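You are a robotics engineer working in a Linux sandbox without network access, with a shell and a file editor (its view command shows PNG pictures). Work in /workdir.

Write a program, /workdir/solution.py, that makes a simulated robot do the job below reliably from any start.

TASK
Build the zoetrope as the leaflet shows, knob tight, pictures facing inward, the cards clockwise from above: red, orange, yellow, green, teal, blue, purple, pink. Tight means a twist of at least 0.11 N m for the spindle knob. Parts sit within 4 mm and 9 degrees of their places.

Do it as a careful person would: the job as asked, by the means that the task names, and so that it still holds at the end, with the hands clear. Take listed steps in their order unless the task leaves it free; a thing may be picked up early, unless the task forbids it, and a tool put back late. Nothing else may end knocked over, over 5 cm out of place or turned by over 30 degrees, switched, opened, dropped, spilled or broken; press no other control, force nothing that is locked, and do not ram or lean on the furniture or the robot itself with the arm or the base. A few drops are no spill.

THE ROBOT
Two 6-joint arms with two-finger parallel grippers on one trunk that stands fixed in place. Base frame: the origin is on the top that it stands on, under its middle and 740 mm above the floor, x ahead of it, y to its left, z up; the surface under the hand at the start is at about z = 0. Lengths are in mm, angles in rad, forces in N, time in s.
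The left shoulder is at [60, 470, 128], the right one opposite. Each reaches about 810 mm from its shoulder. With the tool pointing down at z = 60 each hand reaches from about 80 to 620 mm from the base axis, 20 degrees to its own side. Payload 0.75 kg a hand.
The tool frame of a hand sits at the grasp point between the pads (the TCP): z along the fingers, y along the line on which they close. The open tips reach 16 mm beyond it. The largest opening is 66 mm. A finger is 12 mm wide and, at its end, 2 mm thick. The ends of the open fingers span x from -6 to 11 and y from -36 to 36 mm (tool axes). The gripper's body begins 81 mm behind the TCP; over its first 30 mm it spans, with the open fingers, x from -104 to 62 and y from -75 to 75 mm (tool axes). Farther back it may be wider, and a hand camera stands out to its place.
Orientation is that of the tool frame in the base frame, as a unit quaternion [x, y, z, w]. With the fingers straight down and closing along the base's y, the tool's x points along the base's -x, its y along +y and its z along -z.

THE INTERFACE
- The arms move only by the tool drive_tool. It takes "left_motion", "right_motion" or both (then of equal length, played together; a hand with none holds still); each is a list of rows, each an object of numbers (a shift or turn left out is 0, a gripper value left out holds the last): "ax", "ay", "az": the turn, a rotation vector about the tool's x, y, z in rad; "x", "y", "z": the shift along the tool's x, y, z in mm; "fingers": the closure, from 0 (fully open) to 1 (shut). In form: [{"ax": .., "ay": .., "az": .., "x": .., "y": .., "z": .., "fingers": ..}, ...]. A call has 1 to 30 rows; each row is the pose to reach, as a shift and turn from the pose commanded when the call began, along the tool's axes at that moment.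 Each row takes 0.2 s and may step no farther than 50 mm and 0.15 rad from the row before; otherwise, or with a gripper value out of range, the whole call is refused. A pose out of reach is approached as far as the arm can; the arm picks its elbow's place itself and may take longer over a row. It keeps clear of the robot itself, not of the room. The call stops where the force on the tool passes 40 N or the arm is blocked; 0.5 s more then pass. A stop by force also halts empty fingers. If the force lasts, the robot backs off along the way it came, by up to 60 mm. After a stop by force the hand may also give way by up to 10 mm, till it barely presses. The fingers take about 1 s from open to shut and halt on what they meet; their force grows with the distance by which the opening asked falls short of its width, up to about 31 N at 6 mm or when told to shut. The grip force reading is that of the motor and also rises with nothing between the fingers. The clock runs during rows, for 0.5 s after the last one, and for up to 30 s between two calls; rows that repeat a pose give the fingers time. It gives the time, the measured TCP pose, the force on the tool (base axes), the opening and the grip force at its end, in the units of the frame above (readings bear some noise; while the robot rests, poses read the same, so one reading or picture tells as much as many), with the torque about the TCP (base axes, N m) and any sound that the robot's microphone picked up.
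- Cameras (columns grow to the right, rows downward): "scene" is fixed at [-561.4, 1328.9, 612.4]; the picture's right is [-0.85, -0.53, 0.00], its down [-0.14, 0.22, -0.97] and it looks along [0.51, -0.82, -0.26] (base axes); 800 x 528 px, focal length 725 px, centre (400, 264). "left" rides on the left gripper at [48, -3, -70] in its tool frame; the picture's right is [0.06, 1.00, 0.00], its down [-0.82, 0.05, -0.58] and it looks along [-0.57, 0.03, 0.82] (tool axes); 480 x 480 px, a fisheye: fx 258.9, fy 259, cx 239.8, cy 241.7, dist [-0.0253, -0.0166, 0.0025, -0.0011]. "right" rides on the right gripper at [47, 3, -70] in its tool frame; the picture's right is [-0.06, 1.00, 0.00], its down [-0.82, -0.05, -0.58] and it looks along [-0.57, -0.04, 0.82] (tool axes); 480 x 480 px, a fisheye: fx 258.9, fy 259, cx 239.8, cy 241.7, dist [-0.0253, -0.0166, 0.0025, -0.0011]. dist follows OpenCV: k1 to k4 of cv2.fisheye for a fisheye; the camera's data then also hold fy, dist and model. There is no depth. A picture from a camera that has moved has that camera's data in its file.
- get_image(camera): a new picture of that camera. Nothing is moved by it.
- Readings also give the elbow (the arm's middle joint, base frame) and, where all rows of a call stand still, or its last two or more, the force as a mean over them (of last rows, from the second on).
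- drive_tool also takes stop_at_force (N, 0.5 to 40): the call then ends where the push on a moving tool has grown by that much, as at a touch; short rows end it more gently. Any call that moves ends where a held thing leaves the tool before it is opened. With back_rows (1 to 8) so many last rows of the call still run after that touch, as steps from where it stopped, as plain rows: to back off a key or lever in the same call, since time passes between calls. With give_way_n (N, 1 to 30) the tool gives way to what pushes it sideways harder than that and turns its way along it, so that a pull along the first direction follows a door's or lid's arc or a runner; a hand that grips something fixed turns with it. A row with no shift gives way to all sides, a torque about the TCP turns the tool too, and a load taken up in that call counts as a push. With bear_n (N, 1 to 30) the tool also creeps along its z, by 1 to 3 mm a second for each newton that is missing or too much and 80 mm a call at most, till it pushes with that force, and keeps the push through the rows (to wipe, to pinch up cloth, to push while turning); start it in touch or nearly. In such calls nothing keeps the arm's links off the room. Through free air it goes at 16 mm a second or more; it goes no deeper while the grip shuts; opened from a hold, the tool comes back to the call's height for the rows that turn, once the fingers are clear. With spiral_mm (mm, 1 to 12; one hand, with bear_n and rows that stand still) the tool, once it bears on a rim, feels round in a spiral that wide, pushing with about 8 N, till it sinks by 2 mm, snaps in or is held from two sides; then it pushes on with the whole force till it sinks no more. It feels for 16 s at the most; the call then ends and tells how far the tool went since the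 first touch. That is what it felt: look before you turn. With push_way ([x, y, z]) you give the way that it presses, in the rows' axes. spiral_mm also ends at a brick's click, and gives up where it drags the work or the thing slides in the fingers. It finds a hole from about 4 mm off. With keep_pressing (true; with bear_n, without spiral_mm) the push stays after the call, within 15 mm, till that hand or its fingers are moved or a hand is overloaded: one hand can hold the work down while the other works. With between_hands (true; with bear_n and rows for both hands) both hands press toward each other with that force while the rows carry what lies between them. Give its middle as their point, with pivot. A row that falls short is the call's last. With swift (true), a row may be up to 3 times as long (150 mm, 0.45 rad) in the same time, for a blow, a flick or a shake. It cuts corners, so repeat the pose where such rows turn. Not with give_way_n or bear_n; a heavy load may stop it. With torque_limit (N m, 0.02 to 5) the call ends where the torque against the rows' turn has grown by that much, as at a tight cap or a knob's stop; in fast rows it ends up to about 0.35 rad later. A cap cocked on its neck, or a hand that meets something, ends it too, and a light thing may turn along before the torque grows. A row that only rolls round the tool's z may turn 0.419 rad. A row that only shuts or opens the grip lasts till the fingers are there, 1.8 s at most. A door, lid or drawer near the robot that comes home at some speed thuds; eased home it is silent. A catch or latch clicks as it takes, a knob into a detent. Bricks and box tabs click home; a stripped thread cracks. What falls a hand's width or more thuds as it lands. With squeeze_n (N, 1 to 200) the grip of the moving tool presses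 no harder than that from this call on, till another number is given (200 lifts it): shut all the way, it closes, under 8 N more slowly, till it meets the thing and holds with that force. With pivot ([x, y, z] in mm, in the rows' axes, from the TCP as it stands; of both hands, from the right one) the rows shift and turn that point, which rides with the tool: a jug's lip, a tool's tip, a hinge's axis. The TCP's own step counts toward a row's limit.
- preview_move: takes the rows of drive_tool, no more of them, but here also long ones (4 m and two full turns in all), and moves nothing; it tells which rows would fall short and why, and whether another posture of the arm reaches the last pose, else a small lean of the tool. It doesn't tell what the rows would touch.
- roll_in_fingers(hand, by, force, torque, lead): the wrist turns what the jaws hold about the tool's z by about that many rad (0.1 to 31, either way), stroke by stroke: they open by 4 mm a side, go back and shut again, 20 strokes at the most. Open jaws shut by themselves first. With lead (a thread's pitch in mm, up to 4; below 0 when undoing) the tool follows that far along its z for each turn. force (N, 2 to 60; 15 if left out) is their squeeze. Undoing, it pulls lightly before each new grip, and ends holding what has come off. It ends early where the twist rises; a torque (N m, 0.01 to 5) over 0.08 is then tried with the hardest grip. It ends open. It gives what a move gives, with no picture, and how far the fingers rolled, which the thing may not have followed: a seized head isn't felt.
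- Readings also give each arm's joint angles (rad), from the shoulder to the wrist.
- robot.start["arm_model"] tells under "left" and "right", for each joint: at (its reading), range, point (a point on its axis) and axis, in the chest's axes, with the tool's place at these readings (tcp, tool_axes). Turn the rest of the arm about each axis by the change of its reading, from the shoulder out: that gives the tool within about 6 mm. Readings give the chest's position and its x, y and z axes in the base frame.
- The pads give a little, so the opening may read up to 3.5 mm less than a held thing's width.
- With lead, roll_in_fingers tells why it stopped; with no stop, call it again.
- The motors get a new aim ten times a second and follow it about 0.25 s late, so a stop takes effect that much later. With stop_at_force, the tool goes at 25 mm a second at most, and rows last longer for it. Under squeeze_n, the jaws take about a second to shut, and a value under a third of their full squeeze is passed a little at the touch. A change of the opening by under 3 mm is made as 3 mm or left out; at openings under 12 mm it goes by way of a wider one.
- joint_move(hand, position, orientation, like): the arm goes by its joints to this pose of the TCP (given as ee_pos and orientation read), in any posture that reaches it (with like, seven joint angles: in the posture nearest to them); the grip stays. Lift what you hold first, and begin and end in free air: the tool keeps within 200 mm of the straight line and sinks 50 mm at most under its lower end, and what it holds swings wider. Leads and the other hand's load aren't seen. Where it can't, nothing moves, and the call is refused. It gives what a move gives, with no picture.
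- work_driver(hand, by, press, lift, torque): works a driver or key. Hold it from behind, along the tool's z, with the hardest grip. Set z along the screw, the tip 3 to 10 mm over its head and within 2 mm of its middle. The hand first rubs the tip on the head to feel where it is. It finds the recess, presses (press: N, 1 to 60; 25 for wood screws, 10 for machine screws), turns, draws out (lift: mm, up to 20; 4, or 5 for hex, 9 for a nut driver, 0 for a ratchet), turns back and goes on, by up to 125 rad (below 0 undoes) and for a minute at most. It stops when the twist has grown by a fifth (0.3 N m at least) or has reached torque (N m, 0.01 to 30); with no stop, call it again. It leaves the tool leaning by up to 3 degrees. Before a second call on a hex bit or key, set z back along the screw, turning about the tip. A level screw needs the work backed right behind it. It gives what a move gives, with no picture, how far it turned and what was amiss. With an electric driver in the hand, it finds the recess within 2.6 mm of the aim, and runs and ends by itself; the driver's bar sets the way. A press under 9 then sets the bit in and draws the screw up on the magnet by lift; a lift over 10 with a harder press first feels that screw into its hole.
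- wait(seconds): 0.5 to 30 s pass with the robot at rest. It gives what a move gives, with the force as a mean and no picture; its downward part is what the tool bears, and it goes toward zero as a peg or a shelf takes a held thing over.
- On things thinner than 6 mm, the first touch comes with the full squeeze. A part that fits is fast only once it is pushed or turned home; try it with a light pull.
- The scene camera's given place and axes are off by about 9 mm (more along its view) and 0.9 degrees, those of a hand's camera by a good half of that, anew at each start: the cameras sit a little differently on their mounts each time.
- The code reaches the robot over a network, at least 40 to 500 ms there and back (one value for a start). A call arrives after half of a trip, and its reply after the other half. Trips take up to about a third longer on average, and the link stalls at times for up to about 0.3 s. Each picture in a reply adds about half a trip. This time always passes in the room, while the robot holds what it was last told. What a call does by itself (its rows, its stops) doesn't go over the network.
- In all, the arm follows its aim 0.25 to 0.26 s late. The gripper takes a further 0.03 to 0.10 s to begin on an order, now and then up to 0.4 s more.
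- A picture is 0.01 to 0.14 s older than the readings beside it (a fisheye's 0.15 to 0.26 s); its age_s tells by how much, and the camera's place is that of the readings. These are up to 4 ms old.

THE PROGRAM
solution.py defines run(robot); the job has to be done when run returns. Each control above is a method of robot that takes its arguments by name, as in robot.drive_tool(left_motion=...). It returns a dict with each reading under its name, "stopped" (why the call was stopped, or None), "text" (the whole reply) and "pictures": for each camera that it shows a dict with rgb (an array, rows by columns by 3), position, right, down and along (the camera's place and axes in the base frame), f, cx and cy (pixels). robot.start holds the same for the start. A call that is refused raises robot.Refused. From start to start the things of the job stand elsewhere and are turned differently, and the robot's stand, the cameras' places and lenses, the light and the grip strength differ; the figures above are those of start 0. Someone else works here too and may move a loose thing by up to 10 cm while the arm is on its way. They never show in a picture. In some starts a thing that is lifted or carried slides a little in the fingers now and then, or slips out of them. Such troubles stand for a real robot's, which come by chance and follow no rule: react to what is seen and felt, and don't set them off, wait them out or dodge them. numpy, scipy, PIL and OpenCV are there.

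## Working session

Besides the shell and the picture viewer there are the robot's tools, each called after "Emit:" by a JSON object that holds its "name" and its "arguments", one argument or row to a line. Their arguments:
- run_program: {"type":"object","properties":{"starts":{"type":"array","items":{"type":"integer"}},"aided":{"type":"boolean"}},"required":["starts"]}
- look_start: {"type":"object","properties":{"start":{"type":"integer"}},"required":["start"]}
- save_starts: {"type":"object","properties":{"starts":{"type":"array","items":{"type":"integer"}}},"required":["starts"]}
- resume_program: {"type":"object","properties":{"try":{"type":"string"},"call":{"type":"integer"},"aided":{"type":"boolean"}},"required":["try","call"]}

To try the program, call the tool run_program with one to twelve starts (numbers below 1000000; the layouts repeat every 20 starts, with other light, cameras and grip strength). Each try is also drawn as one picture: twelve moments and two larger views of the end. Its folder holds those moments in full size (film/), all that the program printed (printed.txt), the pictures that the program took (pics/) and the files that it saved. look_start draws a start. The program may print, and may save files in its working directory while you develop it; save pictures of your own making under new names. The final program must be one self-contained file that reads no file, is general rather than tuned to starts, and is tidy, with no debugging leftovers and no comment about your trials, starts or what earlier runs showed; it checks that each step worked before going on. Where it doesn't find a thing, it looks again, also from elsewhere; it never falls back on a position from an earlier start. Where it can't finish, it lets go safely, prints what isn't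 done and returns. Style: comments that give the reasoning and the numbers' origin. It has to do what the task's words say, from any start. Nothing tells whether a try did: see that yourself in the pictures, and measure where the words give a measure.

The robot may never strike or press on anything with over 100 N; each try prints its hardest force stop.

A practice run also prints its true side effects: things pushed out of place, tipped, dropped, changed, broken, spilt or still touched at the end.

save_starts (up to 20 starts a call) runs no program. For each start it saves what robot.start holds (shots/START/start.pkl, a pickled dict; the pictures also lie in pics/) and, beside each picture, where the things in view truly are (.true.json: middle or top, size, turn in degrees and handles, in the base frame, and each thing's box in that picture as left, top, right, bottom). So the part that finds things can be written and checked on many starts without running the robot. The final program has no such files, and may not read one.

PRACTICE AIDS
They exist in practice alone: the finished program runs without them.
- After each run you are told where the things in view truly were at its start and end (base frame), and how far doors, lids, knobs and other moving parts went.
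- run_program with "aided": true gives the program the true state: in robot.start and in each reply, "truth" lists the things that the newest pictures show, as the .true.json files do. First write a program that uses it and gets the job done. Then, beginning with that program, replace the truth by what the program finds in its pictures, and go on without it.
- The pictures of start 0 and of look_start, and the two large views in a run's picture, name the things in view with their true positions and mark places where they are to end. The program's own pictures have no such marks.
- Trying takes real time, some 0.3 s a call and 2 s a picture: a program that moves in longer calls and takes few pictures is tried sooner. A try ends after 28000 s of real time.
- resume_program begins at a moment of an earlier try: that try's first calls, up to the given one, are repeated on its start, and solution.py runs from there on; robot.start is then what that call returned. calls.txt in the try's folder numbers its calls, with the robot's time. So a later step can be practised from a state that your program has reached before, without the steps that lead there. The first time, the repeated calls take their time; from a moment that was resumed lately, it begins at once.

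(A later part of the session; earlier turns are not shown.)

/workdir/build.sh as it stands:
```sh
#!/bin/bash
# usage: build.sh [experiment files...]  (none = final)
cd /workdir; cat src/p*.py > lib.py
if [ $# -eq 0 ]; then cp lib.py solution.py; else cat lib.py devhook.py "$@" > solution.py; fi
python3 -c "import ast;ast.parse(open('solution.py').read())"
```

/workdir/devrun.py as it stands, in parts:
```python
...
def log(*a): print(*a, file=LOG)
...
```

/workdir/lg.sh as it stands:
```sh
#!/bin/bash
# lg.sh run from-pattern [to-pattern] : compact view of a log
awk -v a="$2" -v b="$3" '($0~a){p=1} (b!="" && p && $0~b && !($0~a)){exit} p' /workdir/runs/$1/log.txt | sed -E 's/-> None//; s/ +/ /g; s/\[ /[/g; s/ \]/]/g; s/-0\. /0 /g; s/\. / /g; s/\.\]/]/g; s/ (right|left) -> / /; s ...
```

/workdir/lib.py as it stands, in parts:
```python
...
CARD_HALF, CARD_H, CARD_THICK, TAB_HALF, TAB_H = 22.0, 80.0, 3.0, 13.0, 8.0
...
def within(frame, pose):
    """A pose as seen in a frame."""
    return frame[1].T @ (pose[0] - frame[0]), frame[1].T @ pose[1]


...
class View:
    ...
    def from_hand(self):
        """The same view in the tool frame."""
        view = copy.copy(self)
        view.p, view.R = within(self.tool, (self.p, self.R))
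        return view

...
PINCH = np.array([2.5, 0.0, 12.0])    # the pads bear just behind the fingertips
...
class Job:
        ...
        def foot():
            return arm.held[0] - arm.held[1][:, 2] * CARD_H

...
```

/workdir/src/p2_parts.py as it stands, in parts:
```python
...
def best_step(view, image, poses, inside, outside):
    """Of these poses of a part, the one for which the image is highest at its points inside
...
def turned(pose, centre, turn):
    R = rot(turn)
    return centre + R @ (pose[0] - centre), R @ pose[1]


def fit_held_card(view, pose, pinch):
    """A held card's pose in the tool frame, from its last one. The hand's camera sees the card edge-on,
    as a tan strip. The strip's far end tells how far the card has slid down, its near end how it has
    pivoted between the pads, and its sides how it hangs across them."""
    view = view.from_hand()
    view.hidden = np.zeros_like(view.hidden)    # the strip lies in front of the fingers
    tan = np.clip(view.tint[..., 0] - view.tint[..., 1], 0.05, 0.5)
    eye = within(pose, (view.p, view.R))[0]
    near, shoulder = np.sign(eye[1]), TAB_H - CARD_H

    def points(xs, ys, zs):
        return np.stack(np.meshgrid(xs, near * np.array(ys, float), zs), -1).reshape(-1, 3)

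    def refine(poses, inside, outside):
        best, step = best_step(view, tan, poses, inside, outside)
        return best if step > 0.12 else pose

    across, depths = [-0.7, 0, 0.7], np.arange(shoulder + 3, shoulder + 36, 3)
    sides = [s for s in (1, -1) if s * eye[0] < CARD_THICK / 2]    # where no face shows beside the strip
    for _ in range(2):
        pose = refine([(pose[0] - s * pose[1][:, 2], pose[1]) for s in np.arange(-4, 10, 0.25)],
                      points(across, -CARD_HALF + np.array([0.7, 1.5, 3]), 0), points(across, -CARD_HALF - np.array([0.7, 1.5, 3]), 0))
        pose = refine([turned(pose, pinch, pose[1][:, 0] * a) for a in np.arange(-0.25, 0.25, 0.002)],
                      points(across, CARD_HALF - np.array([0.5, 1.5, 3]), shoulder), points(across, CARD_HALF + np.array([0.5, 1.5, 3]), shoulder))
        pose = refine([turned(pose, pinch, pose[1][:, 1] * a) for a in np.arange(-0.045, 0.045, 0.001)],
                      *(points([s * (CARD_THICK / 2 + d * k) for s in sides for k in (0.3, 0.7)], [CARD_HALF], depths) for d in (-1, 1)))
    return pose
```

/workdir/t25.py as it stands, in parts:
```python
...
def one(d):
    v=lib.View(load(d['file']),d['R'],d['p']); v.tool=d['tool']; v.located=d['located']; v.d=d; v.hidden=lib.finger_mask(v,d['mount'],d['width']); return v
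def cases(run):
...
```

View /workdir/v/a.png

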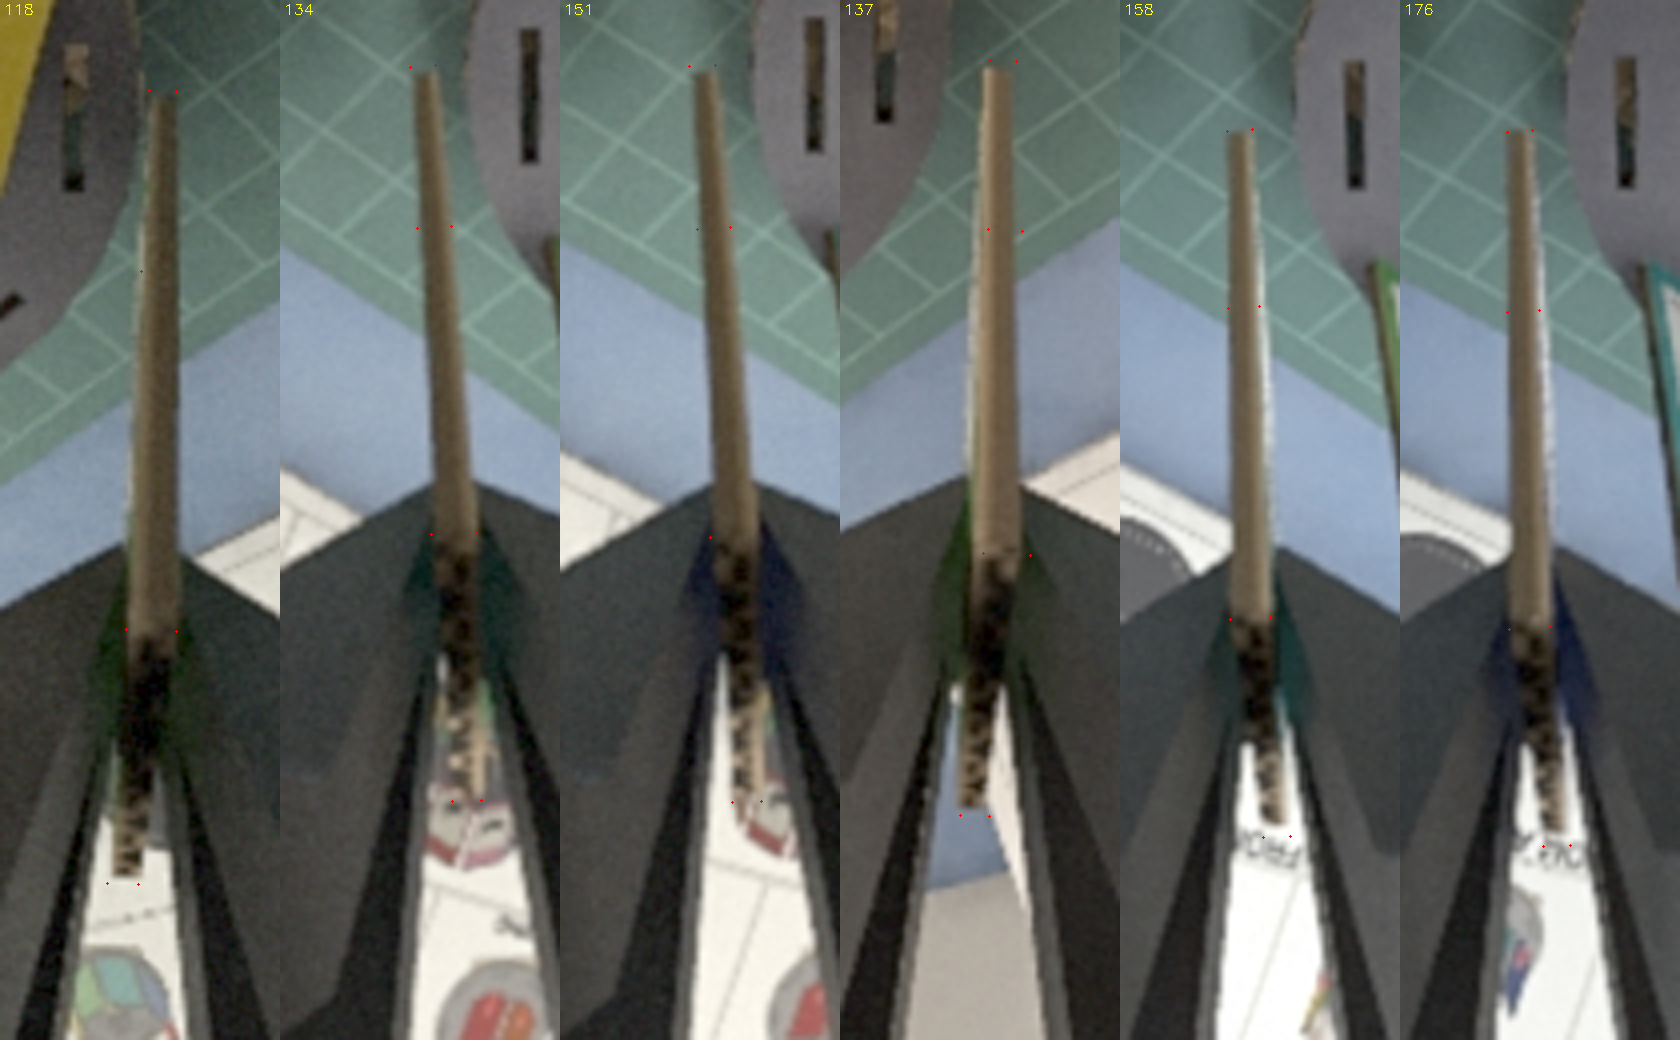

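```bash
cd /workdir && python3 - <<'E'
s=open('src/p2_parts.py').read()
a=s.index('def fit_held_card(')
s=s[:a]+'''def fit_held_card(view, pose, pinch):
    """A held card's pose in the tool frame, from its last one. The hand's camera sees the card's near edge as
    a tan strip. Where that meets the darker top tells how far the card has slid down, its lower end how
    the card has pivoted between the pads, and its sides how it hangs across them."""
    view = view.from_hand()
    view.hidden = np.zeros_like(view.hidden)    # the strip lies in front of the fingers
    tan = np.clip(view.tint[..., 0] - view.tint[..., 1], 0.05, 0.5)
    bright = np.log(view.soft[..., 0] + 10)
    eye = within(pose, (view.p, view.R))[0]
    near, shoulder = np.sign(eye[1]), TAB_H - CARD_H

    def points(xs, ys, zs):
        return np.stack(np.meshgrid(xs, near * np.array(ys, float), zs), -1).reshape(-1, 3)

    def refine(image, poses, inside, outside):
        best, step = best_step(view, image, poses, inside, outside)
        return best if step > 0.12 else pose

    across, beside, depths = [-0.7, 0, 0.7], np.array([0.4, 1, 2, 3]), np.arange(shoulder + 3, shoulder + 36, 3)
    sides = [s for s in (1, -1) if s * eye[0] < CARD_THICK / 2]    # where no face shows beside the strip
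    for _ in range(3):
        pose = refine(bright, [(pose[0] - s * pose[1][:, 2], pose[1]) for s in np.arange(-4, 10, 0.2)],
                      points(across, [CARD_HALF], -beside), points(across, CARD_HALF - 1.3 * beside, 0))
        pose = refine(tan, [turned(pose, pinch, pose[1][:, 0] * a) for a in np.arange(-0.25, 0.25, 0.002)],
                      points(across, CARD_HALF - 0.6 * beside, shoulder), points(across, CARD_HALF + 0.6 * beside, shoulder))
        pose = refine(tan, [turned(pose, pinch, pose[1][:, 1] * a) for a in np.arange(-0.045, 0.045, 0.001)],
                      *(points([s * (CARD_THICK / 2 + d * k) for s in sides for k in (0.3, 0.7)], [CARD_HALF], depths) for d in (-1, 1)))
    return pose
'''
open('src/p2_parts.py','w').write(s)
E
./build.sh devrun.py; cat > t26.py <<'E'
from t25 import *
R=[]
for run in sys.argv[1:]:
    for c,D,ids,prior,cen in cases(run):
        d=(cen.mean(0)-(prior[0]-40*prior[1][:,2]))@prior[1]; v=one(D[ids[0]]); f=fit_held_card(v,prior,PINCH); s=np.sign(prior[1][0,1])
        e=((f[0]-40*f[1][:,2])-cen.mean(0))@prior[1]; foot=((f[0]-80*f[1][:,2])-(prior[0]-80*prior[1][:,2]))@prior[1]
        R.append([foot[0],foot[1]*s,e[2],d[2]])
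        if abs(foot[1])>1.2 or abs(e[2])>1.3 or d[2]<-2: print(run,c,ids[0],np.array(R[-1]))
R=np.array(R); print(np.round(R.mean(0),2).tolist(),np.round(R.std(0),2).tolist())
E
python3 t26.py 022_start1 022_start2 022_start4 022_start7 022_start8;  ./lg.sh 022_start4 "CHECKPOINT red" | grep -B26 -m1 "TROUBLE" | grep -v see_stand
```

```text
022_start1 red 92 [-0.5  0.   2.3 -0.3]
022_start1 orange 130 [-0.5  0.5  2.5 -0.5]
022_start1 yellow 146 [-0.4  0.3  2.4 -0.6]
022_start1 teal 209 [-0.5  1.4  1.9 -0.9]
022_start1 blue 224 [-0.6  0.6  3.2 -0.8]
022_start1 purple 246 [-0.3  0.9  1.4 -0.2]
022_start1 pink 261 [-0.5 -0.1  2.9 -0.5]
022_start2 red 76 [-0.4  0.1  1.4 -0.2]
022_start2 orange 104 [-0.4  0.5  2.2 -0.3]
022_start2 yellow 125 [-0.4  0.5  2.8 -0.6]
022_start2 green 144 [-0.6 -1.   2.5  0.2]
022_start2 teal 175 [-0.6  0.4  3.5 -0.5]
022_start2 blue 195 [-0.6  0.5  2.8 -0.6]
022_start2 pink 229 [-0.5  0.4  2.5 -0.5]
022_start4 red 107 [-0.3  0.6  1.5 -0.5]
022_start4 orange 144 [-0.5 -0.3  2.8 -0.2]
022_start4 yellow 167 [-0.5  0.6  2.6 -2.8]
022_start4 green 194 [-0.3  0.8  1.7 -0.5]
022_start4 teal 209 [-0.4  0.5  2.4 -0.4]
022_start4 blue 234 [-0.7  0.   2.8 -0.4]
022_start4 purple 256 [-0.4 -0.1  2.3 -0.1]
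022_start4 pink 274 [-0.5  0.6  3.  -2.6]
022_start7 red 71 [-0.5  0.4  1.5 -0.5]
022_start7 orange 89 [-0.3  0.4  2.4 -0.4]
022_start7 yellow 104 [-0.3  0.8  2.9 -4.3]
022_start7 blue 151 [-0.3 -0.3  2.1 -0.5]
022_start7 purple 176 [-0.4  0.8  0.9 -3.9]
022_start7 pink 188 [-0.3 -0.1  3.2 -0.4]
022_start8 red 82 [-0.4  0.   2.5 -0.5]
022_start8 yellow 119 [-0.4  2.6  2.8 -5.8]
022_start8 green 137 [-0.5 -0.9  3.1 -0.1]
022_start8 blue 176 [-0.8  1.3  1.7 -0.3]
022_start8 purple 194 [-0.4 -0.2  2.3 -0.5]
022_start8 pink 208 [-0.5  1.4  3.5 -3.3]
[-0.45, 0.42, 2.18, -0.93] [0.13, 0.62, 0.81, 1.28]
move left ([84 213.1 93.9] R[0 -24.2 -90]) 6 err [-2.1 -0.5 -1.9]
move left ([84 213.1 86.9] R[0 -24.2 -90]) 3 err [-2.8 -0.4 -3.7]
look v92 [81.3 212.9 83.3][-0.5 -24.1 -90.4] w20.3 
move left ([84 213.1 93.9] R[0 -24.2 -90]) 6 err [-1.9 0 -2.5]
move left ([84 213.1 86.9] R[0 -24.2 -90]) 3 err [-2.4 1.5 -3.7]
look v93 [81.4 214.5 83.5][0 -24 -90.2] w20.3 
move left ([84 213.1 93.9] R[0 -24.2 -90]) 6 err [-1 0.1 -1.6]
move left ([84 213.1 86.9] R[0 -24.2 -90]) 3 err [-2.3 1.1 -2.9]
look v94 [81.4 214.5 83.2][-0.1 -23.9 -90.3] w20.3 
move left ([84 213.1 93.9] R[0 -24.2 -90]) 6 err [-2.5 0.8 -2.7]
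move left ([84 213.1 86.9] R[0 -24.2 -90]) 3 err [-2.1 0.4 -2.4]
look v95 [81.9 213.7 83.8][-0.4 -24 -90.4] w20.3 
move left ([84 213.1 93.9] R[0 -24.2 -90]) 6 err [-0.4 0.3 -3.8]
move left ([84 213.1 86.9] R[0 -24.2 -90]) 3 err [-1.2 0.7 -3.5]
look v96 [82.3 213.5 83][-0.2 -24.1 -90.1] w20.3 
move left ([84 213.1 93.9] R[0 -24.2 -90]) 6 err [-0.5 -0.2 -2.5]
move left ([84 213.1 86.9] R[0 -24.2 -90]) 3 err [-1.4 0.8 -1.7]
look v97 [82.2 214.2 84.2][-0.2 -24.3 -90.2] w20.3 
move left ([84 213.1 93.9] R[0 -24.2 -90]) 6 err [-0.9 1.3 -2.3]
move left ([84 213.1 86.9] R[0 -24.2 -90]) 3 err [-1.9 0.8 -3.1]
look v98 [81.9 214.1 83.9][-0.3 -24.1 -90.2] w20.3 
move left ([84 213.1 93.9] R[0 -24.2 -90]) 6 err [0.2 0.8 -2.6]
move left ([84 213.1 86.9] R[0 -24.2 -90]) 3 err [-0.8 0.4 -5]
look v99 [83.4 213.3 81.4][0 -24.2 -90.1] w20.3 
move left ([84 213.1 93.9] R[0 -24.2 -90]) 6 err [-1.9 1.1 -3.4]
move left ([84 213.1 86.9] R[0 -24.2 -90]) 3 err [0.6 -0.5 -0.3]
line_up TROUBLE the left hand does not come to rest where it should
```

```bash
cd /workdir && ls && wc -l src/*.py && cat build.sh && cat devrun.py
```

```text
__pycache__
all004.pkl
build.sh
dev.py
devhook.py
devrun.py
e1.py
e2.py
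e3.py
e4.py
e5.py
e6.py
e7.py
e8.py
e9.py
ecommon.py
fing.pkl
fing.py
kin0.py
lg.sh
lib.py
mont.py
pics
runs
shots
sm.py
solution.py
src
start0
sum.py
t1.py
t10.py
t11.py
t12.py
t13.py
t14.py
t15.py
t16.py
t17.py
t18.py
t19.py
t2.py
t20.py
t21.py
t22.py
t23.py
t24.py
t25.py
t26.py
t3.py
t4.py
t5.py
t6.py
t7.py
t8.py
t9.py
v
vis0.py
  124 src/p0_head.py
  290 src/p1_view.py
  305 src/p2_parts.py
  288 src/p3_arm.py
  564 src/p4_job.py
 1571 total
#!/bin/bash
# usage: build.sh [experiment files...]  (none = final)
cd /workdir; cat src/p*.py > lib.py
if [ $# -eq 0 ]; then cp lib.py solution.py; else cat lib.py devhook.py "$@" > solution.py; fi
python3 -c "import ast;ast.parse(open('solution.py').read())"
import sys, functools
LOG = open('log.txt', 'a', buffering=1)
def log(*a): print(*a, file=LOG)
def fmt(x):
    if isinstance(x, Arm): return x.hand
    if isinstance(x, Round): return x.name
    if isinstance(x, View): return 'v%s' % getattr(x, 'id', '?')
    if isinstance(x, np.ndarray) and x.shape == (3, 3): return 'R' + str(tilt(x))
    if isinstance(x, np.ndarray): return str(x) if x.size < 9 else 'arr'
    if isinstance(x, (tuple, list)): return '(' + ' '.join(fmt(a) for a in x[:4]) + ')'
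    if isinstance(x, float): return '%.3f' % x
    if callable(x): return ''
    return str(x)
DEPTH = [0]; JOB = [None]
def trace(cls, name, pre=True, extra=None):
    f = getattr(cls, name)
    def g(self, *a, **k):
        sp = JOB[0].robot; ind = '  ' * DEPTH[0]; head = '%s%s %s' % (ind, name, ' '.join(fmt(x) for x in a))
        if pre: log(head, '[call %d t %.0f]' % (sp.n, sp.t))
        DEPTH[0] += 1
        try: r = f(self, *a, **k)
        except Trouble as e: log(ind + name, 'TROUBLE', e); raise
        finally: DEPTH[0] -= 1
        if r is not None or not pre or extra: log(head if not pre else ind + name, '->', fmt(r), extra(self, r, *a) if extra else '')
        return r
    setattr(cls, name, g)
def truth_of(name):
    sp = JOB[0].robot
    for n, t in sp.truth.items():
        if n.startswith(name + ' ') or n.endswith(' ' + name): return 'T:%s y%d t%d' % (np.array(t['centre']) - sp.o, t['yaw'], t['tilt'])
    return ''
def lname(a): return a.load if isinstance(a.load, str) else a.load.name if a.load else None
for n in 'survey search pick set_down put_on_spindle mount tighten turn_table pick_card insert_card add_card line_up see_ring recover'.split():
    if hasattr(Job, n): trace(Job, n)
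trace(Job, 'choose_grasp', False); trace(Job, 'sight', False, lambda j, r, v, p: truth_of(p.name)); trace(Job, 'close_on', False); trace(Job, 'twist', False)
trace(Job, 'height_on_spindle', False, lambda j, r, v, p: truth_of(p.name))
trace(Job, 'check_load', False, lambda j, r, a, v: '%s lean %.1f at %s %s' % (a.held[0], lean_for(a.held[1][:, 2]) / DEG, compose(v.tool, a.held)[0], truth_of(a.load.name)))
trace(Job, 'see_stand', False, lambda j, r, v: '%s %s' % (np.round(j.stand[0][:2], 2).tolist(), '' if j.table is None else '%s %.1f %s' % (tilt(j.table[1]), j.table[0][2], truth_of('turntable'))))
trace(Job, 'look', False, lambda j, r, a: '%s %s%s %s w%.1f %s' % ('' if r.located else 'UNLOC', r.tool[0], tilt(r.tool[1]), 'PRED %s' % (r.tool[0] - a.pose()[0]) if np.abs(r.tool[0] - a.pose()[0]).max() > .7 else '', a.width, truth_of(lname(a)) if a.load else ''))
trace(Arm, 'grip', False); trace(Arm, 'roll', False); trace(Arm, 'passes', False); trace(Job, 'lower', False)
_move = Arm.move
def _m(self, *g, **k):
    _move(self, *g, **k); log('  ' * DEPTH[0] + 'move', self.hand, fmt(g[-1]), k.get('stride', ''), 'err', self.pose()[0] - g[-1][0])
Arm.move = _m
_fhc = fit_held_card
def fit_held_card(v, pose, pinch):
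    r = _fhc(v, pose, pinch); log('  ' * DEPTH[0] + 'held card', r[0], 'foot', r[0] - 80 * r[1][:, 2]); return r
_st = stands_there
def stands_there(v, c, pose):
    r = _st(v, c, pose); sc = card_front(v, c, pose[0][None], pose[1])[0]
    if c in JOB[0].seated or sc > .1: log('  ring', c, r, '%.2f' % sc, '%.1f' % (fit_part([v], panel_edges(), pose, [0.4, 0.4, 3], 0, (3, 2))[0][0][2] - pose[0][2]))
    return r
_steps = Job.steps
def _s(self):
    for name, step in _steps(self):
        if name not in self.done:
            if name == STOP: raise Trouble('dev stop')
            checkpoint(self, self.robot, name.split()[0]); log('KNOB', truth_of('knob'))
        yield name, step
Job.steps = _s
_Job = Job; STOP = None; RESUME = None
_run = run
def run(robot):
    global Job
    if RESUME: j = restore(RESUME, robot)
    else:
        sp = Spy(robot); sp.o = np.r_[sp.truth['zoetrope kit board']['centre'][:2], 0] if sp.truth else 0; j = _Job(sp)
    JOB[0] = j; _Job.__new__ = lambda cls, r=None: j; _Job.__init__ = lambda s, r: None
    try: _run(j.robot)
    except Exception: log(traceback.format_exc()); print(traceback.format_exc()[-600:])
    log('END', j.done, j.robot.n, j.robot.t, j.robot.npic)
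```

```bash
cd /workdir && cat src/p0_head.py src/p1_view.py
```

```text
"""Builds the zoetrope in the leaflet's order: collar, turntable, knob, then the eight cards.

The arms are soft and their readings are some millimetres and degrees off, so nothing is aimed by
the readings alone. Every hand picture is located on the grid of the kit board. These fixes
calibrate the arm as the job goes on, and the fingers' outline tells where the camera sits on the
hand. All places are kept in the board frame: its origin lies on the table under the board's
middle, x runs across the board away from the robot, y along it to the left, z up.
Lengths are in mm and angles in rad unless a name says otherwise.
"""
import copy
from collections import namedtuple

import cv2
import numpy as np
from scipy import ndimage
from scipy.spatial.transform import Rotation

DEG = np.pi / 180
UP = np.array([0.0, 0.0, 1.0])

# The kit's sizes, measured in hand pictures that were laid flat by the grid.
BOARD_HALF = np.array([130.0, 340.0])
BOARD_TOP = 7.0
PITCH = 20.0                          # of the printed grid
GRID_PHASE = np.array([0.0, 10.0])    # 12 by 33 cells: a line in the middle across, a cell along
STAND_HALF, STAND_TOP = 44.5, 25.0
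SHAFT_TOP, SPINDLE_TOP = 71.0, 83.0   # an 8 mm shaft that ends in 12 mm of M6 thread
DISC_R, DISC_H = 71.9, 7.8
SLOT_R, SLOT_HALF, SLOT_GAP = 62.05, 13.15, 1.63    # half the slot's length and half its width
CARD_HALF, CARD_H, CARD_THICK, TAB_HALF, TAB_H = 22.0, 80.0, 3.0, 13.0, 8.0
PANEL_HALF, BAND_H = 19.25, 15.5      # the white picture, and the band of colour above it
CARD_TOP, HOLDER_TOP = 89.0, 25.0     # as a card stands in its holder

# A round part's name, radius and height, the radius of its hole, and its middle's height once built in.
Round = namedtuple("Round", "name radius height hole home")
COLLAR = Round("collar", 12.0, 16.0, 4.33, STAND_TOP + 8.0)
HUB = Round("turntable", 15.0, 30.0, 4.3, STAND_TOP + 16.0 + 15.0)
KNOB = Round("knob", 13.3, 14.0, 3.1, SHAFT_TOP + 8.0)
BRASS_R = 4.6                         # the knob's threaded insert
DISC_LEVEL = DISC_H - HUB.height / 2    # the disc's top, from the hub's middle
DISC_TOP = HUB.home + DISC_LEVEL

# Tints are the logarithms of red and of blue over green, with the board as the white balance.
BOARD_COLOUR = np.array([73.0, 96.0, 84.0])
BOARD, TABLE, GREY, WOOD = (-0.26, -0.13), (-0.15, 0.14), (0.03, -0.06), (0.19, -0.34)
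CARDS = {"red": (1.24, -0.24), "orange": (0.71, -1.34), "yellow": (0.23, -1.75), "green": (-0.67, -0.93),
         "teal": (-1.32, -0.10), "blue": (-0.54, 0.61), "purple": (0.52, 0.77), "pink": (0.51, 0.15)}


class Trouble(Exception):
    """A step did not work."""


def rot(v):
    """The matrix of a rotation vector."""
    return cv2.Rodrigues(np.asarray(v, float))[0]


def rotvec(R):
    return Rotation.from_matrix(R).as_rotvec()


def about_z(angle):
    return rot(UP * angle)


def unit(v):
    return v / (np.linalg.norm(v, axis=-1, keepdims=True) + 1e-12)


def heading(angle):
    """Level unit vectors at these angles from the board's x."""
    angle = np.asarray(angle, float)
    return np.stack([np.cos(angle), np.sin(angle), 0 * angle], -1)


def wrap(angle, period=2 * np.pi):
    return (angle + period / 2) % period - period / 2


def at_height(p, z):
    return np.array([p[0], p[1], z], float)


def hand_down(yaw, lean=0.0):
    """Tool axes with the fingers down. The camera looks toward heading(yaw); a positive lean
    swings the fingertips that way too, about the line on which the fingers close."""
    return about_z(yaw) @ np.diag([-1.0, 1.0, -1.0]) @ rot([0, -lean, 0])


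def yaw_of(R):
    """The heading of a level part's x, from its axes."""
    return np.arctan2(R[1, 0], R[0, 0])


def tilt_of(R):
    return np.arccos(min(abs(R[2, 2]), 1))


def raised(pose, by):
    return pose[0] + by * UP, pose[1]


def compose(frame, pose):
    """A pose (place, axes) that is given in a frame, taken out of that frame."""
    return frame[0] + frame[1] @ pose[0], frame[1] @ pose[1]


def within(frame, pose):
    """A pose as seen in a frame."""
    return frame[1].T @ (pose[0] - frame[0]), frame[1].T @ pose[1]


def robust_step(J, e, scale, stiffness=0.0, offset=0.0):
    """One Gauss-Newton step that ignores residuals well beyond scale. stiffness pulls each
    parameter, which now lies at offset, back to zero."""
    w = 1 / (1 + (e / scale) ** 2) ** 2
    H = J.T @ (J * w[:, None]) + np.diag(stiffness * np.ones(J.shape[1]) + 1e-9)
    return -np.linalg.solve(H, J.T @ (w * e) + stiffness * offset), H


def jacobian(f, x, step=1e-4):
    f0 = f(x)
    return f0, np.stack([(f(x + d) - f0) / step for d in np.eye(len(x)) * step], -1)


# ---------------------------------------------------------------------------------------------
# Pictures, and where they were taken from
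# ---------------------------------------------------------------------------------------------

class View:
    """A fisheye picture with the camera's axes R and place p in some frame."""

    def __init__(self, picture, R=np.eye(3), p=np.zeros(3)):
        self.picture, self.R, self.p = picture, R, p
        self.rgb = np.asarray(picture["rgb"], np.float32)
        self.soft = smooth(self.rgb, 0.7)
        self.focal = np.array([picture["f"], picture["fy"]], float)
        self.centre = np.array([picture["cx"], picture["cy"]], float)
        self.dist = np.array(picture["dist"], float)
        self.tool = None        # the hand's pose when the picture was taken
        self.located = False    # whether the grid confirmed the camera's pose
        self.hidden = np.zeros(self.rgb.shape[:2], bool)
        board = is_board(smooth(self.rgb, 1.5))
        even = self.soft * (BOARD_COLOUR / np.median(self.soft[board], 0) if board.sum() > 500 else 1)
        self.tint = (np.log(even[..., ::2] + 1) - np.log(even[..., 1:2] + 1)).astype(np.float32)

    def _bend(self, angle):
        a2, k = angle * angle, self.dist
        return angle * (1 + a2 * (k[0] + a2 * (k[1] + a2 * (k[2] + a2 * k[3]))))

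    def pixels(self, points, pose=None):
        R, p = pose or (self.R, self.p)
        local = (np.asarray(points, float) - p) @ R
        radius = np.hypot(local[..., 0], local[..., 1]) + 1e-12
        angle = np.minimum(np.arctan2(radius, local[..., 2]), 1.45)
        return local[..., :2] * (self._bend(angle) / radius)[..., None] * self.focal + self.centre

    def own_rays(self, pixels):
        """Lines of sight in the camera's own axes."""
        m = (np.asarray(pixels, float) - self.centre) / self.focal
        radius = np.hypot(m[..., 0], m[..., 1]) + 1e-12
        table = np.linspace(0, 1.45, 600)
        angle = np.interp(radius, self._bend(table), table)
        return np.concatenate([m * (np.sin(angle) / radius)[..., None], np.cos(angle)[..., None]], -1)

    def rays(self, pixels):
        return self.own_rays(pixels) @ self.R.T

    def on_level(self, pixels, z):
        d = self.rays(pixels)
        return self.p + d * ((z - self.p[2]) / np.minimum(d[..., 2], -1e-3))[..., None]

    def sees(self, points):
        """Whether these points lie inside the lens's circle and are not behind a finger."""
        px = self.pixels(points)
        inside = (np.linalg.norm(px - self.centre, axis=-1) < 262) & (np.abs(px - 239.5) < 237).all(-1)
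        index = np.clip(px.round().astype(int), 0, 479)
        return inside & ~self.hidden[index[..., 1], index[..., 0]]

    def hide(self, corners):
        """Marks what lies behind this flat polygon as hidden."""
        t = np.linspace(0, 1, 8, endpoint=False)[:, None, None]
        outline = (corners + t * (np.roll(corners, -1, 0) - corners)).transpose(1, 0, 2).reshape(-1, 3)
        mask, px = self.hidden.astype(np.uint8), [self.pixels(outline).round().astype(np.int32)]
        self.hidden = cv2.polylines(cv2.fillPoly(mask, px, 1), px, True, 1, 9) > 0

    def from_hand(self):
        """The same view in the tool frame."""
        view = copy.copy(self)
        view.p, view.R = within(self.tool, (self.p, self.R))
        return view

    def like(self, tint, spread=0.1):
        """For each pixel, from 0 to 1, how well it matches this tint."""
        return 1 / (1 + (((self.tint - np.float32(tint)) ** 2).sum(2) / np.float32(spread ** 2)) ** 2)

    def at(self, image, points):
        return sample(image, self.pixels(points))


def sample(image, pixels):
    """The image between its pixels, at an array of (column, row)."""
    shape = pixels.shape[:-1]
    flat = pixels.reshape(-1, 2).astype(np.float32)
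    padded = np.resize(flat, (-(-len(flat) // 512), 512, 2))    # remap wants a modest 2-D map
    out = cv2.remap(image, padded[..., 0], padded[..., 1], cv2.INTER_LINEAR, borderMode=cv2.BORDER_REPLICATE)
    return out.reshape(-1, *image.shape[2:])[:len(flat)].reshape(shape + image.shape[2:])


def smooth(image, sigma):
    return cv2.GaussianBlur(image, (0, 0), sigma)


def shrink(mask, size):
    return cv2.erode(mask.astype(np.uint8), np.ones((size, size))) > 0


# Colours are told by the ratios of their channels, which exposure and shadows leave alone.
def is_board(c):
    return (c[..., 1] > 1.12 * c[..., 0]) & (c[..., 1] > 1.02 * c[..., 2]) & (c[..., 1] > 25) \
        & (c[..., 2] > 0.85 * c[..., 0])


def is_table(c):
    return (c[..., 2] > 1.2 * c[..., 0]) & (c[..., 2] > 1.1 * c[..., 1]) & (c[..., 2] > 45)


def ridge_points(level, sigma, strength, allowed):
    """Middles of thin bright lines to a fraction of a pixel, and the directions across them."""
    gx, gy, gxx, gyy, gxy = (ndimage.gaussian_filter(level, sigma, order=order)
                             for order in ((0, 1), (1, 0), (0, 2), (2, 0), (1, 1)))
    root = np.hypot((gxx - gyy) / 2, gxy)
    across, along = (gxx + gyy) / 2 - root, (gxx + gyy) / 2 + root
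    angle = 0.5 * np.arctan2(2 * gxy, gxx - gyy) + np.pi / 2
    nx, ny = np.cos(angle), np.sin(angle)
    t = -(gx * nx + gy * ny) / np.minimum(across, -1e-9)
    ok = allowed & (across < -strength) & (np.abs(along) < -0.4 * across) \
        & (np.abs(t * nx) <= 0.55) & (np.abs(t * ny) <= 0.55)
    rows, cols = np.nonzero(ok)
    normals = np.c_[nx[ok], ny[ok]]
    return np.c_[cols, rows] + t[ok, None] * normals, normals


def fit_grid(view):
    """Refines the view's rough pose on the board's grid, up to whole cells. Returns the axes, the
    place and their covariance (turn, then shift), or None where too little grid shows."""
    board = shrink(is_board(smooth(view.rgb, 1.5)), 5)
    px, normal = ridge_points(np.log(view.rgb.mean(2) + 8), 1.2, 0.008, board)
    if len(px) < 200:
        return None
    ray, beside = view.own_rays(px), view.own_rays(px + normal)

    # The plane through the lens and a grid line holds one of the board's axes: that levels the view.
    planes = unit(np.cross(ray, view.own_rays(px + normal[:, ::-1] * [-1, 1])))
    R = view.R
    for scale in (0.15, 0.1, 0.07, 0.05, 0.05):
        turned = planes @ R.T
        along = (np.abs(turned[:, 1]) < np.abs(turned[:, 0])).astype(int)
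        e = turned[np.arange(len(px)), along]
        R = rot(robust_step(np.cross(turned, np.eye(3)[along]), e, scale, 3.0, rotvec(R @ view.R.T))[0]) @ R
    keep = (np.abs(e) < 0.2) & ((ray @ R.T)[:, 2] < -0.35)
    if keep.sum() < 200:
        return None
    ray, beside, axis = ray[keep], beside[keep], 1 - along[keep]
    each = np.arange(len(axis))

    # The level is good to a degree only, so the height and phase are first read in small patches.
    d = ray @ R.T
    flat, height = d[:, :2] / -d[:, 2:], view.p[2] - BOARD_TOP
    heights = height + np.arange(-25.0, 25.0)
    seeds = []
    for k in np.linspace(0, len(axis) - 1, 16).astype(int):
        reach = np.linalg.norm(flat - flat[k], axis=1) * height
        waves = np.stack([np.exp(2j * np.pi / PITCH * heights[:, None]
                                 * (flat[(reach < 45) & (axis == a), a] - flat[k, a])).sum(1) for a in (0, 1)], 1)
        j = np.abs(waves).prod(1).argmax()
        place = GRID_PHASE - np.angle(waves[j]) * PITCH / (2 * np.pi) - heights[j] * flat[k]
        seeds.append((np.abs(waves[j]).prod(), at_height(place, heights[j] + BOARD_TOP), reach))
    seeds.sort(key=lambda seed: -seed[0])

    # From a patch the fit grows outward; its residuals are pixels from the nearest grid line.
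    best, level = None, R
    for _, p, reach in [(0, view.p, seeds[0][2])] + seeds[:4]:
        R = view.R if best is None else level
        for radius, scale in ((45, 2), (45, 1), (65, 1), (90, 1), (130, 1), (190, 1), (280, 1), (900, 0.7),
                              (900, 0.5), (900, 0.5)):
            d, d2 = ray @ R.T, beside @ R.T
            t = (BOARD_TOP - p[2]) / d[:, 2]
            hit = p[axis] + d[each, axis] * t
            per_pixel = np.abs(p[axis] + d2[each, axis] * (BOARD_TOP - p[2]) / d2[:, 2] - hit) + 1e-6
            slope = np.eye(3)[axis]
            slope[:, 2] = -d[each, axis] / d[:, 2]
            J = np.c_[np.cross(d * t[:, None], slope), slope] / per_pixel[:, None]
            e = wrap(hit - GRID_PHASE[axis], PITCH) / per_pixel
            step, H = robust_step(J[reach < radius], e[reach < radius], scale, np.repeat([2e3, 0.01], 3))
            R, p = rot(step[:3]) @ R, p + step[3:]
        share = (np.abs(e) < 0.7).mean()
        if best is None or share > best[0]:
            best = (share, R, p, H, min(((np.abs(e) < 0.7) & (axis == a)).sum() for a in (0, 1)))
        if share > 0.85:
            break
    share, R, p, H, fewest = best
    if share < 0.6 or fewest < 60:
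        return None
    p = at_height(view.p[:2] + wrap(p[:2] - view.p[:2], PITCH), p[2])
    return R, p, np.linalg.inv(H)    # as if each point were a pixel off: neighbours err together


def settle_cell(view, expected, spread):
    """Moves the view by whole cells to where the board's outline fits the picture: no green
    outside it, no table inside it. Where no edge shows, the expected place decides."""
    colour = smooth(view.rgb, 1.5)
    ground = []
    for mask in (is_board(colour), is_table(colour)):
        rows, cols = np.nonzero(shrink(mask, 5)[::3, ::3])
        px = 3.0 * np.c_[cols, rows]
        ground.append(view.on_level(px[view.rays(px)[:, 2] < -0.45], BOARD_TOP)[:, :2])
    weight = np.linalg.inv(spread + np.eye(2) * 4)
    span = np.clip(np.round(4 * np.sqrt(np.diag(spread) + 4) / PITCH), 1, 12).astype(int)
    costs = {}
    for i in range(-span[0], span[0] + 1):
        for j in range(-span[1], span[1] + 1):
            shift = PITCH * np.array([i, j])
            wrong = (np.abs(ground[0] + shift) > BOARD_HALF + 2).any(1).sum() \
                + (np.abs(ground[1] + shift) < BOARD_HALF - 3).all(1).sum()
            off = view.p[:2] + shift - expected[:2]
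            costs[i, j] = wrong + 2 * off @ weight @ off
    view.p = view.p + at_height(PITCH * np.array(min(costs, key=costs.get)), 0)


# The outline of the +y finger in the tool frame, with y counted from its inner face at the tip:
# the two corners of the tip, the far inner edge's root, and two points on the near outer edge.
# Triangulated from hand pictures at several openings.
FINGER = np.array([[6.86, -0.07, 15.55], [-1.51, -0.10, 15.55], [-26.45, 6.94, -52.41],
                   [7.87, 1.02, 17.66], [17.91, 23.0, -32.55]])
TIP = np.array([2.7, 0.0, 15.55])    # the middle between the fingertips


def finger_outline(view, mount, width):
    """Pixels along both fingers' outlines and the directions that lead out of the fingers."""
    pixels, normals = [], []
    for side in (1, -1):
        corners = (FINGER + [0, width / 2, 0]) * [1, side, 1]
        for a, b, t, sign in ((0, 1, np.linspace(0.15, 0.85, 8), 1), (1, 2, np.linspace(0.04, 0.92, 24), 1),
                              (3, 4, np.linspace(0.06, 0.85, 16), -1)):
            points = corners[a] + t[:, None] * (corners[b] - corners[a])
            px = view.pixels(points, mount)
            along = unit(view.pixels(points + 0.001 * (corners[b] - corners[a]), mount) - px)
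            pixels.append(px)
            normals.append(along[:, ::-1] * [-1, 1] * side * sign)
    return np.vstack(pixels), np.vstack(normals)


def finger_mask(view, mount, width):
    """The part of the picture that the fingers hide."""
    mask = np.zeros(view.rgb.shape[:2], np.uint8)
    for side in (1, -1):
        corners = (FINGER + [0, width / 2, 0]) * [1, side, 1]
        t = np.linspace(0, 1, 10)[:, None]
        edge = view.pixels(np.vstack([corners[4] + t * (corners[3] - corners[4]), corners[0],
                                      corners[1] + t * (corners[2] - corners[1])]), mount)
        rim = 240 + side * 260
        edge = np.vstack([[rim, edge[0, 1] + 10], edge, [edge[-1, 0], 500], [rim, 500]])
        cv2.fillPoly(mask, [edge.round().astype(np.int32)], 1)
    return cv2.dilate(mask, np.ones((5, 5))) > 0


def strongest_edges(level, pixels, normals, reach):
    """Along each normal, the pixel where the level rises most steeply, and that rise."""
    t = np.arange(-reach - 1, reach + 1.01, 0.5)
    profile = sample(level, pixels[:, None] + t[:, None] * normals[:, None])
    rise = profile[:, 2:] - profile[:, :-2]
    k, each = rise[:, 1:-1].argmax(1) + 1, np.arange(len(pixels))
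    a, b, c = rise[each, k - 1], rise[each, k], rise[each, k + 1]
    fine = np.clip(0.5 * (a - c) / np.minimum(a - 2 * b + c, -1e-6), -1, 1)
    return pixels + (t[k + 1] + 0.5 * fine)[:, None] * normals, np.where((b >= a) & (b >= c), b, 0)


def fit_mount(shots, nominal):
    """The camera's axes and place in the tool frame, from (view, opening) pairs of the empty hand.
    The stated mount is off by some 4 mm and 6 mrad on each axis."""
    def mount(x):
        return rot(x[3:] * 1e-3) @ nominal[0], nominal[1] + x[:3]

    levels = [smooth(view.rgb.mean(2), 0.8) for view, _ in shots]
    view, width = shots[0]
    root, sideways = np.sqrt(levels[0] + 4), np.arange(-11.0, 11.1)
    tries = []
    for dx in np.arange(-12, 12.1, 1.5):
        for dz in np.arange(-14, 14.1, 2):
            px, normal = finger_outline(view, mount(np.array([dx, 0, dz, 0, 0, 0])), width)
            slope = finger_outline(view, mount(np.array([dx, 1, dz, 0, 0, 0])), width)[0] - px
            px = px + sideways[:, None, None] * slope
            contrast = np.clip(sample(root, px + 3 * normal) - sample(root, px - 3 * normal), -2, 2).sum(1)
            tries.append((contrast.max(), dx, sideways[contrast.argmax()], dz))
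    x = np.array(max(tries)[1:] + (0, 0, 0))
    for reach in (8, 5, 3, 2, 2):
        seen = []
        for (view, width), level in zip(shots, levels):
            px, normal = finger_outline(view, mount(x), width)
            edge, rise = strongest_edges(level, px, normal, reach)
            seen.append((view, width, edge, normal, rise > 4))

        def residuals(y):    # in half pixels, the scatter of an edge point
            return np.hstack([2 * ((finger_outline(v, mount(y), w)[0] - edge) * normal).sum(1)[ok]
                              for v, w, edge, normal, ok in seen])

        for _ in range(3):
            e, J = jacobian(residuals, x)
            x = x + robust_step(J, e, 1.5 * reach, np.repeat([4.0, 6.0], 3) ** -2, x)[0]
    if (np.abs(e) < 1.5).sum() < 50 * len(shots):
        raise Trouble("the fingers' outline is not found in the hand picture")
    return mount(x)
```

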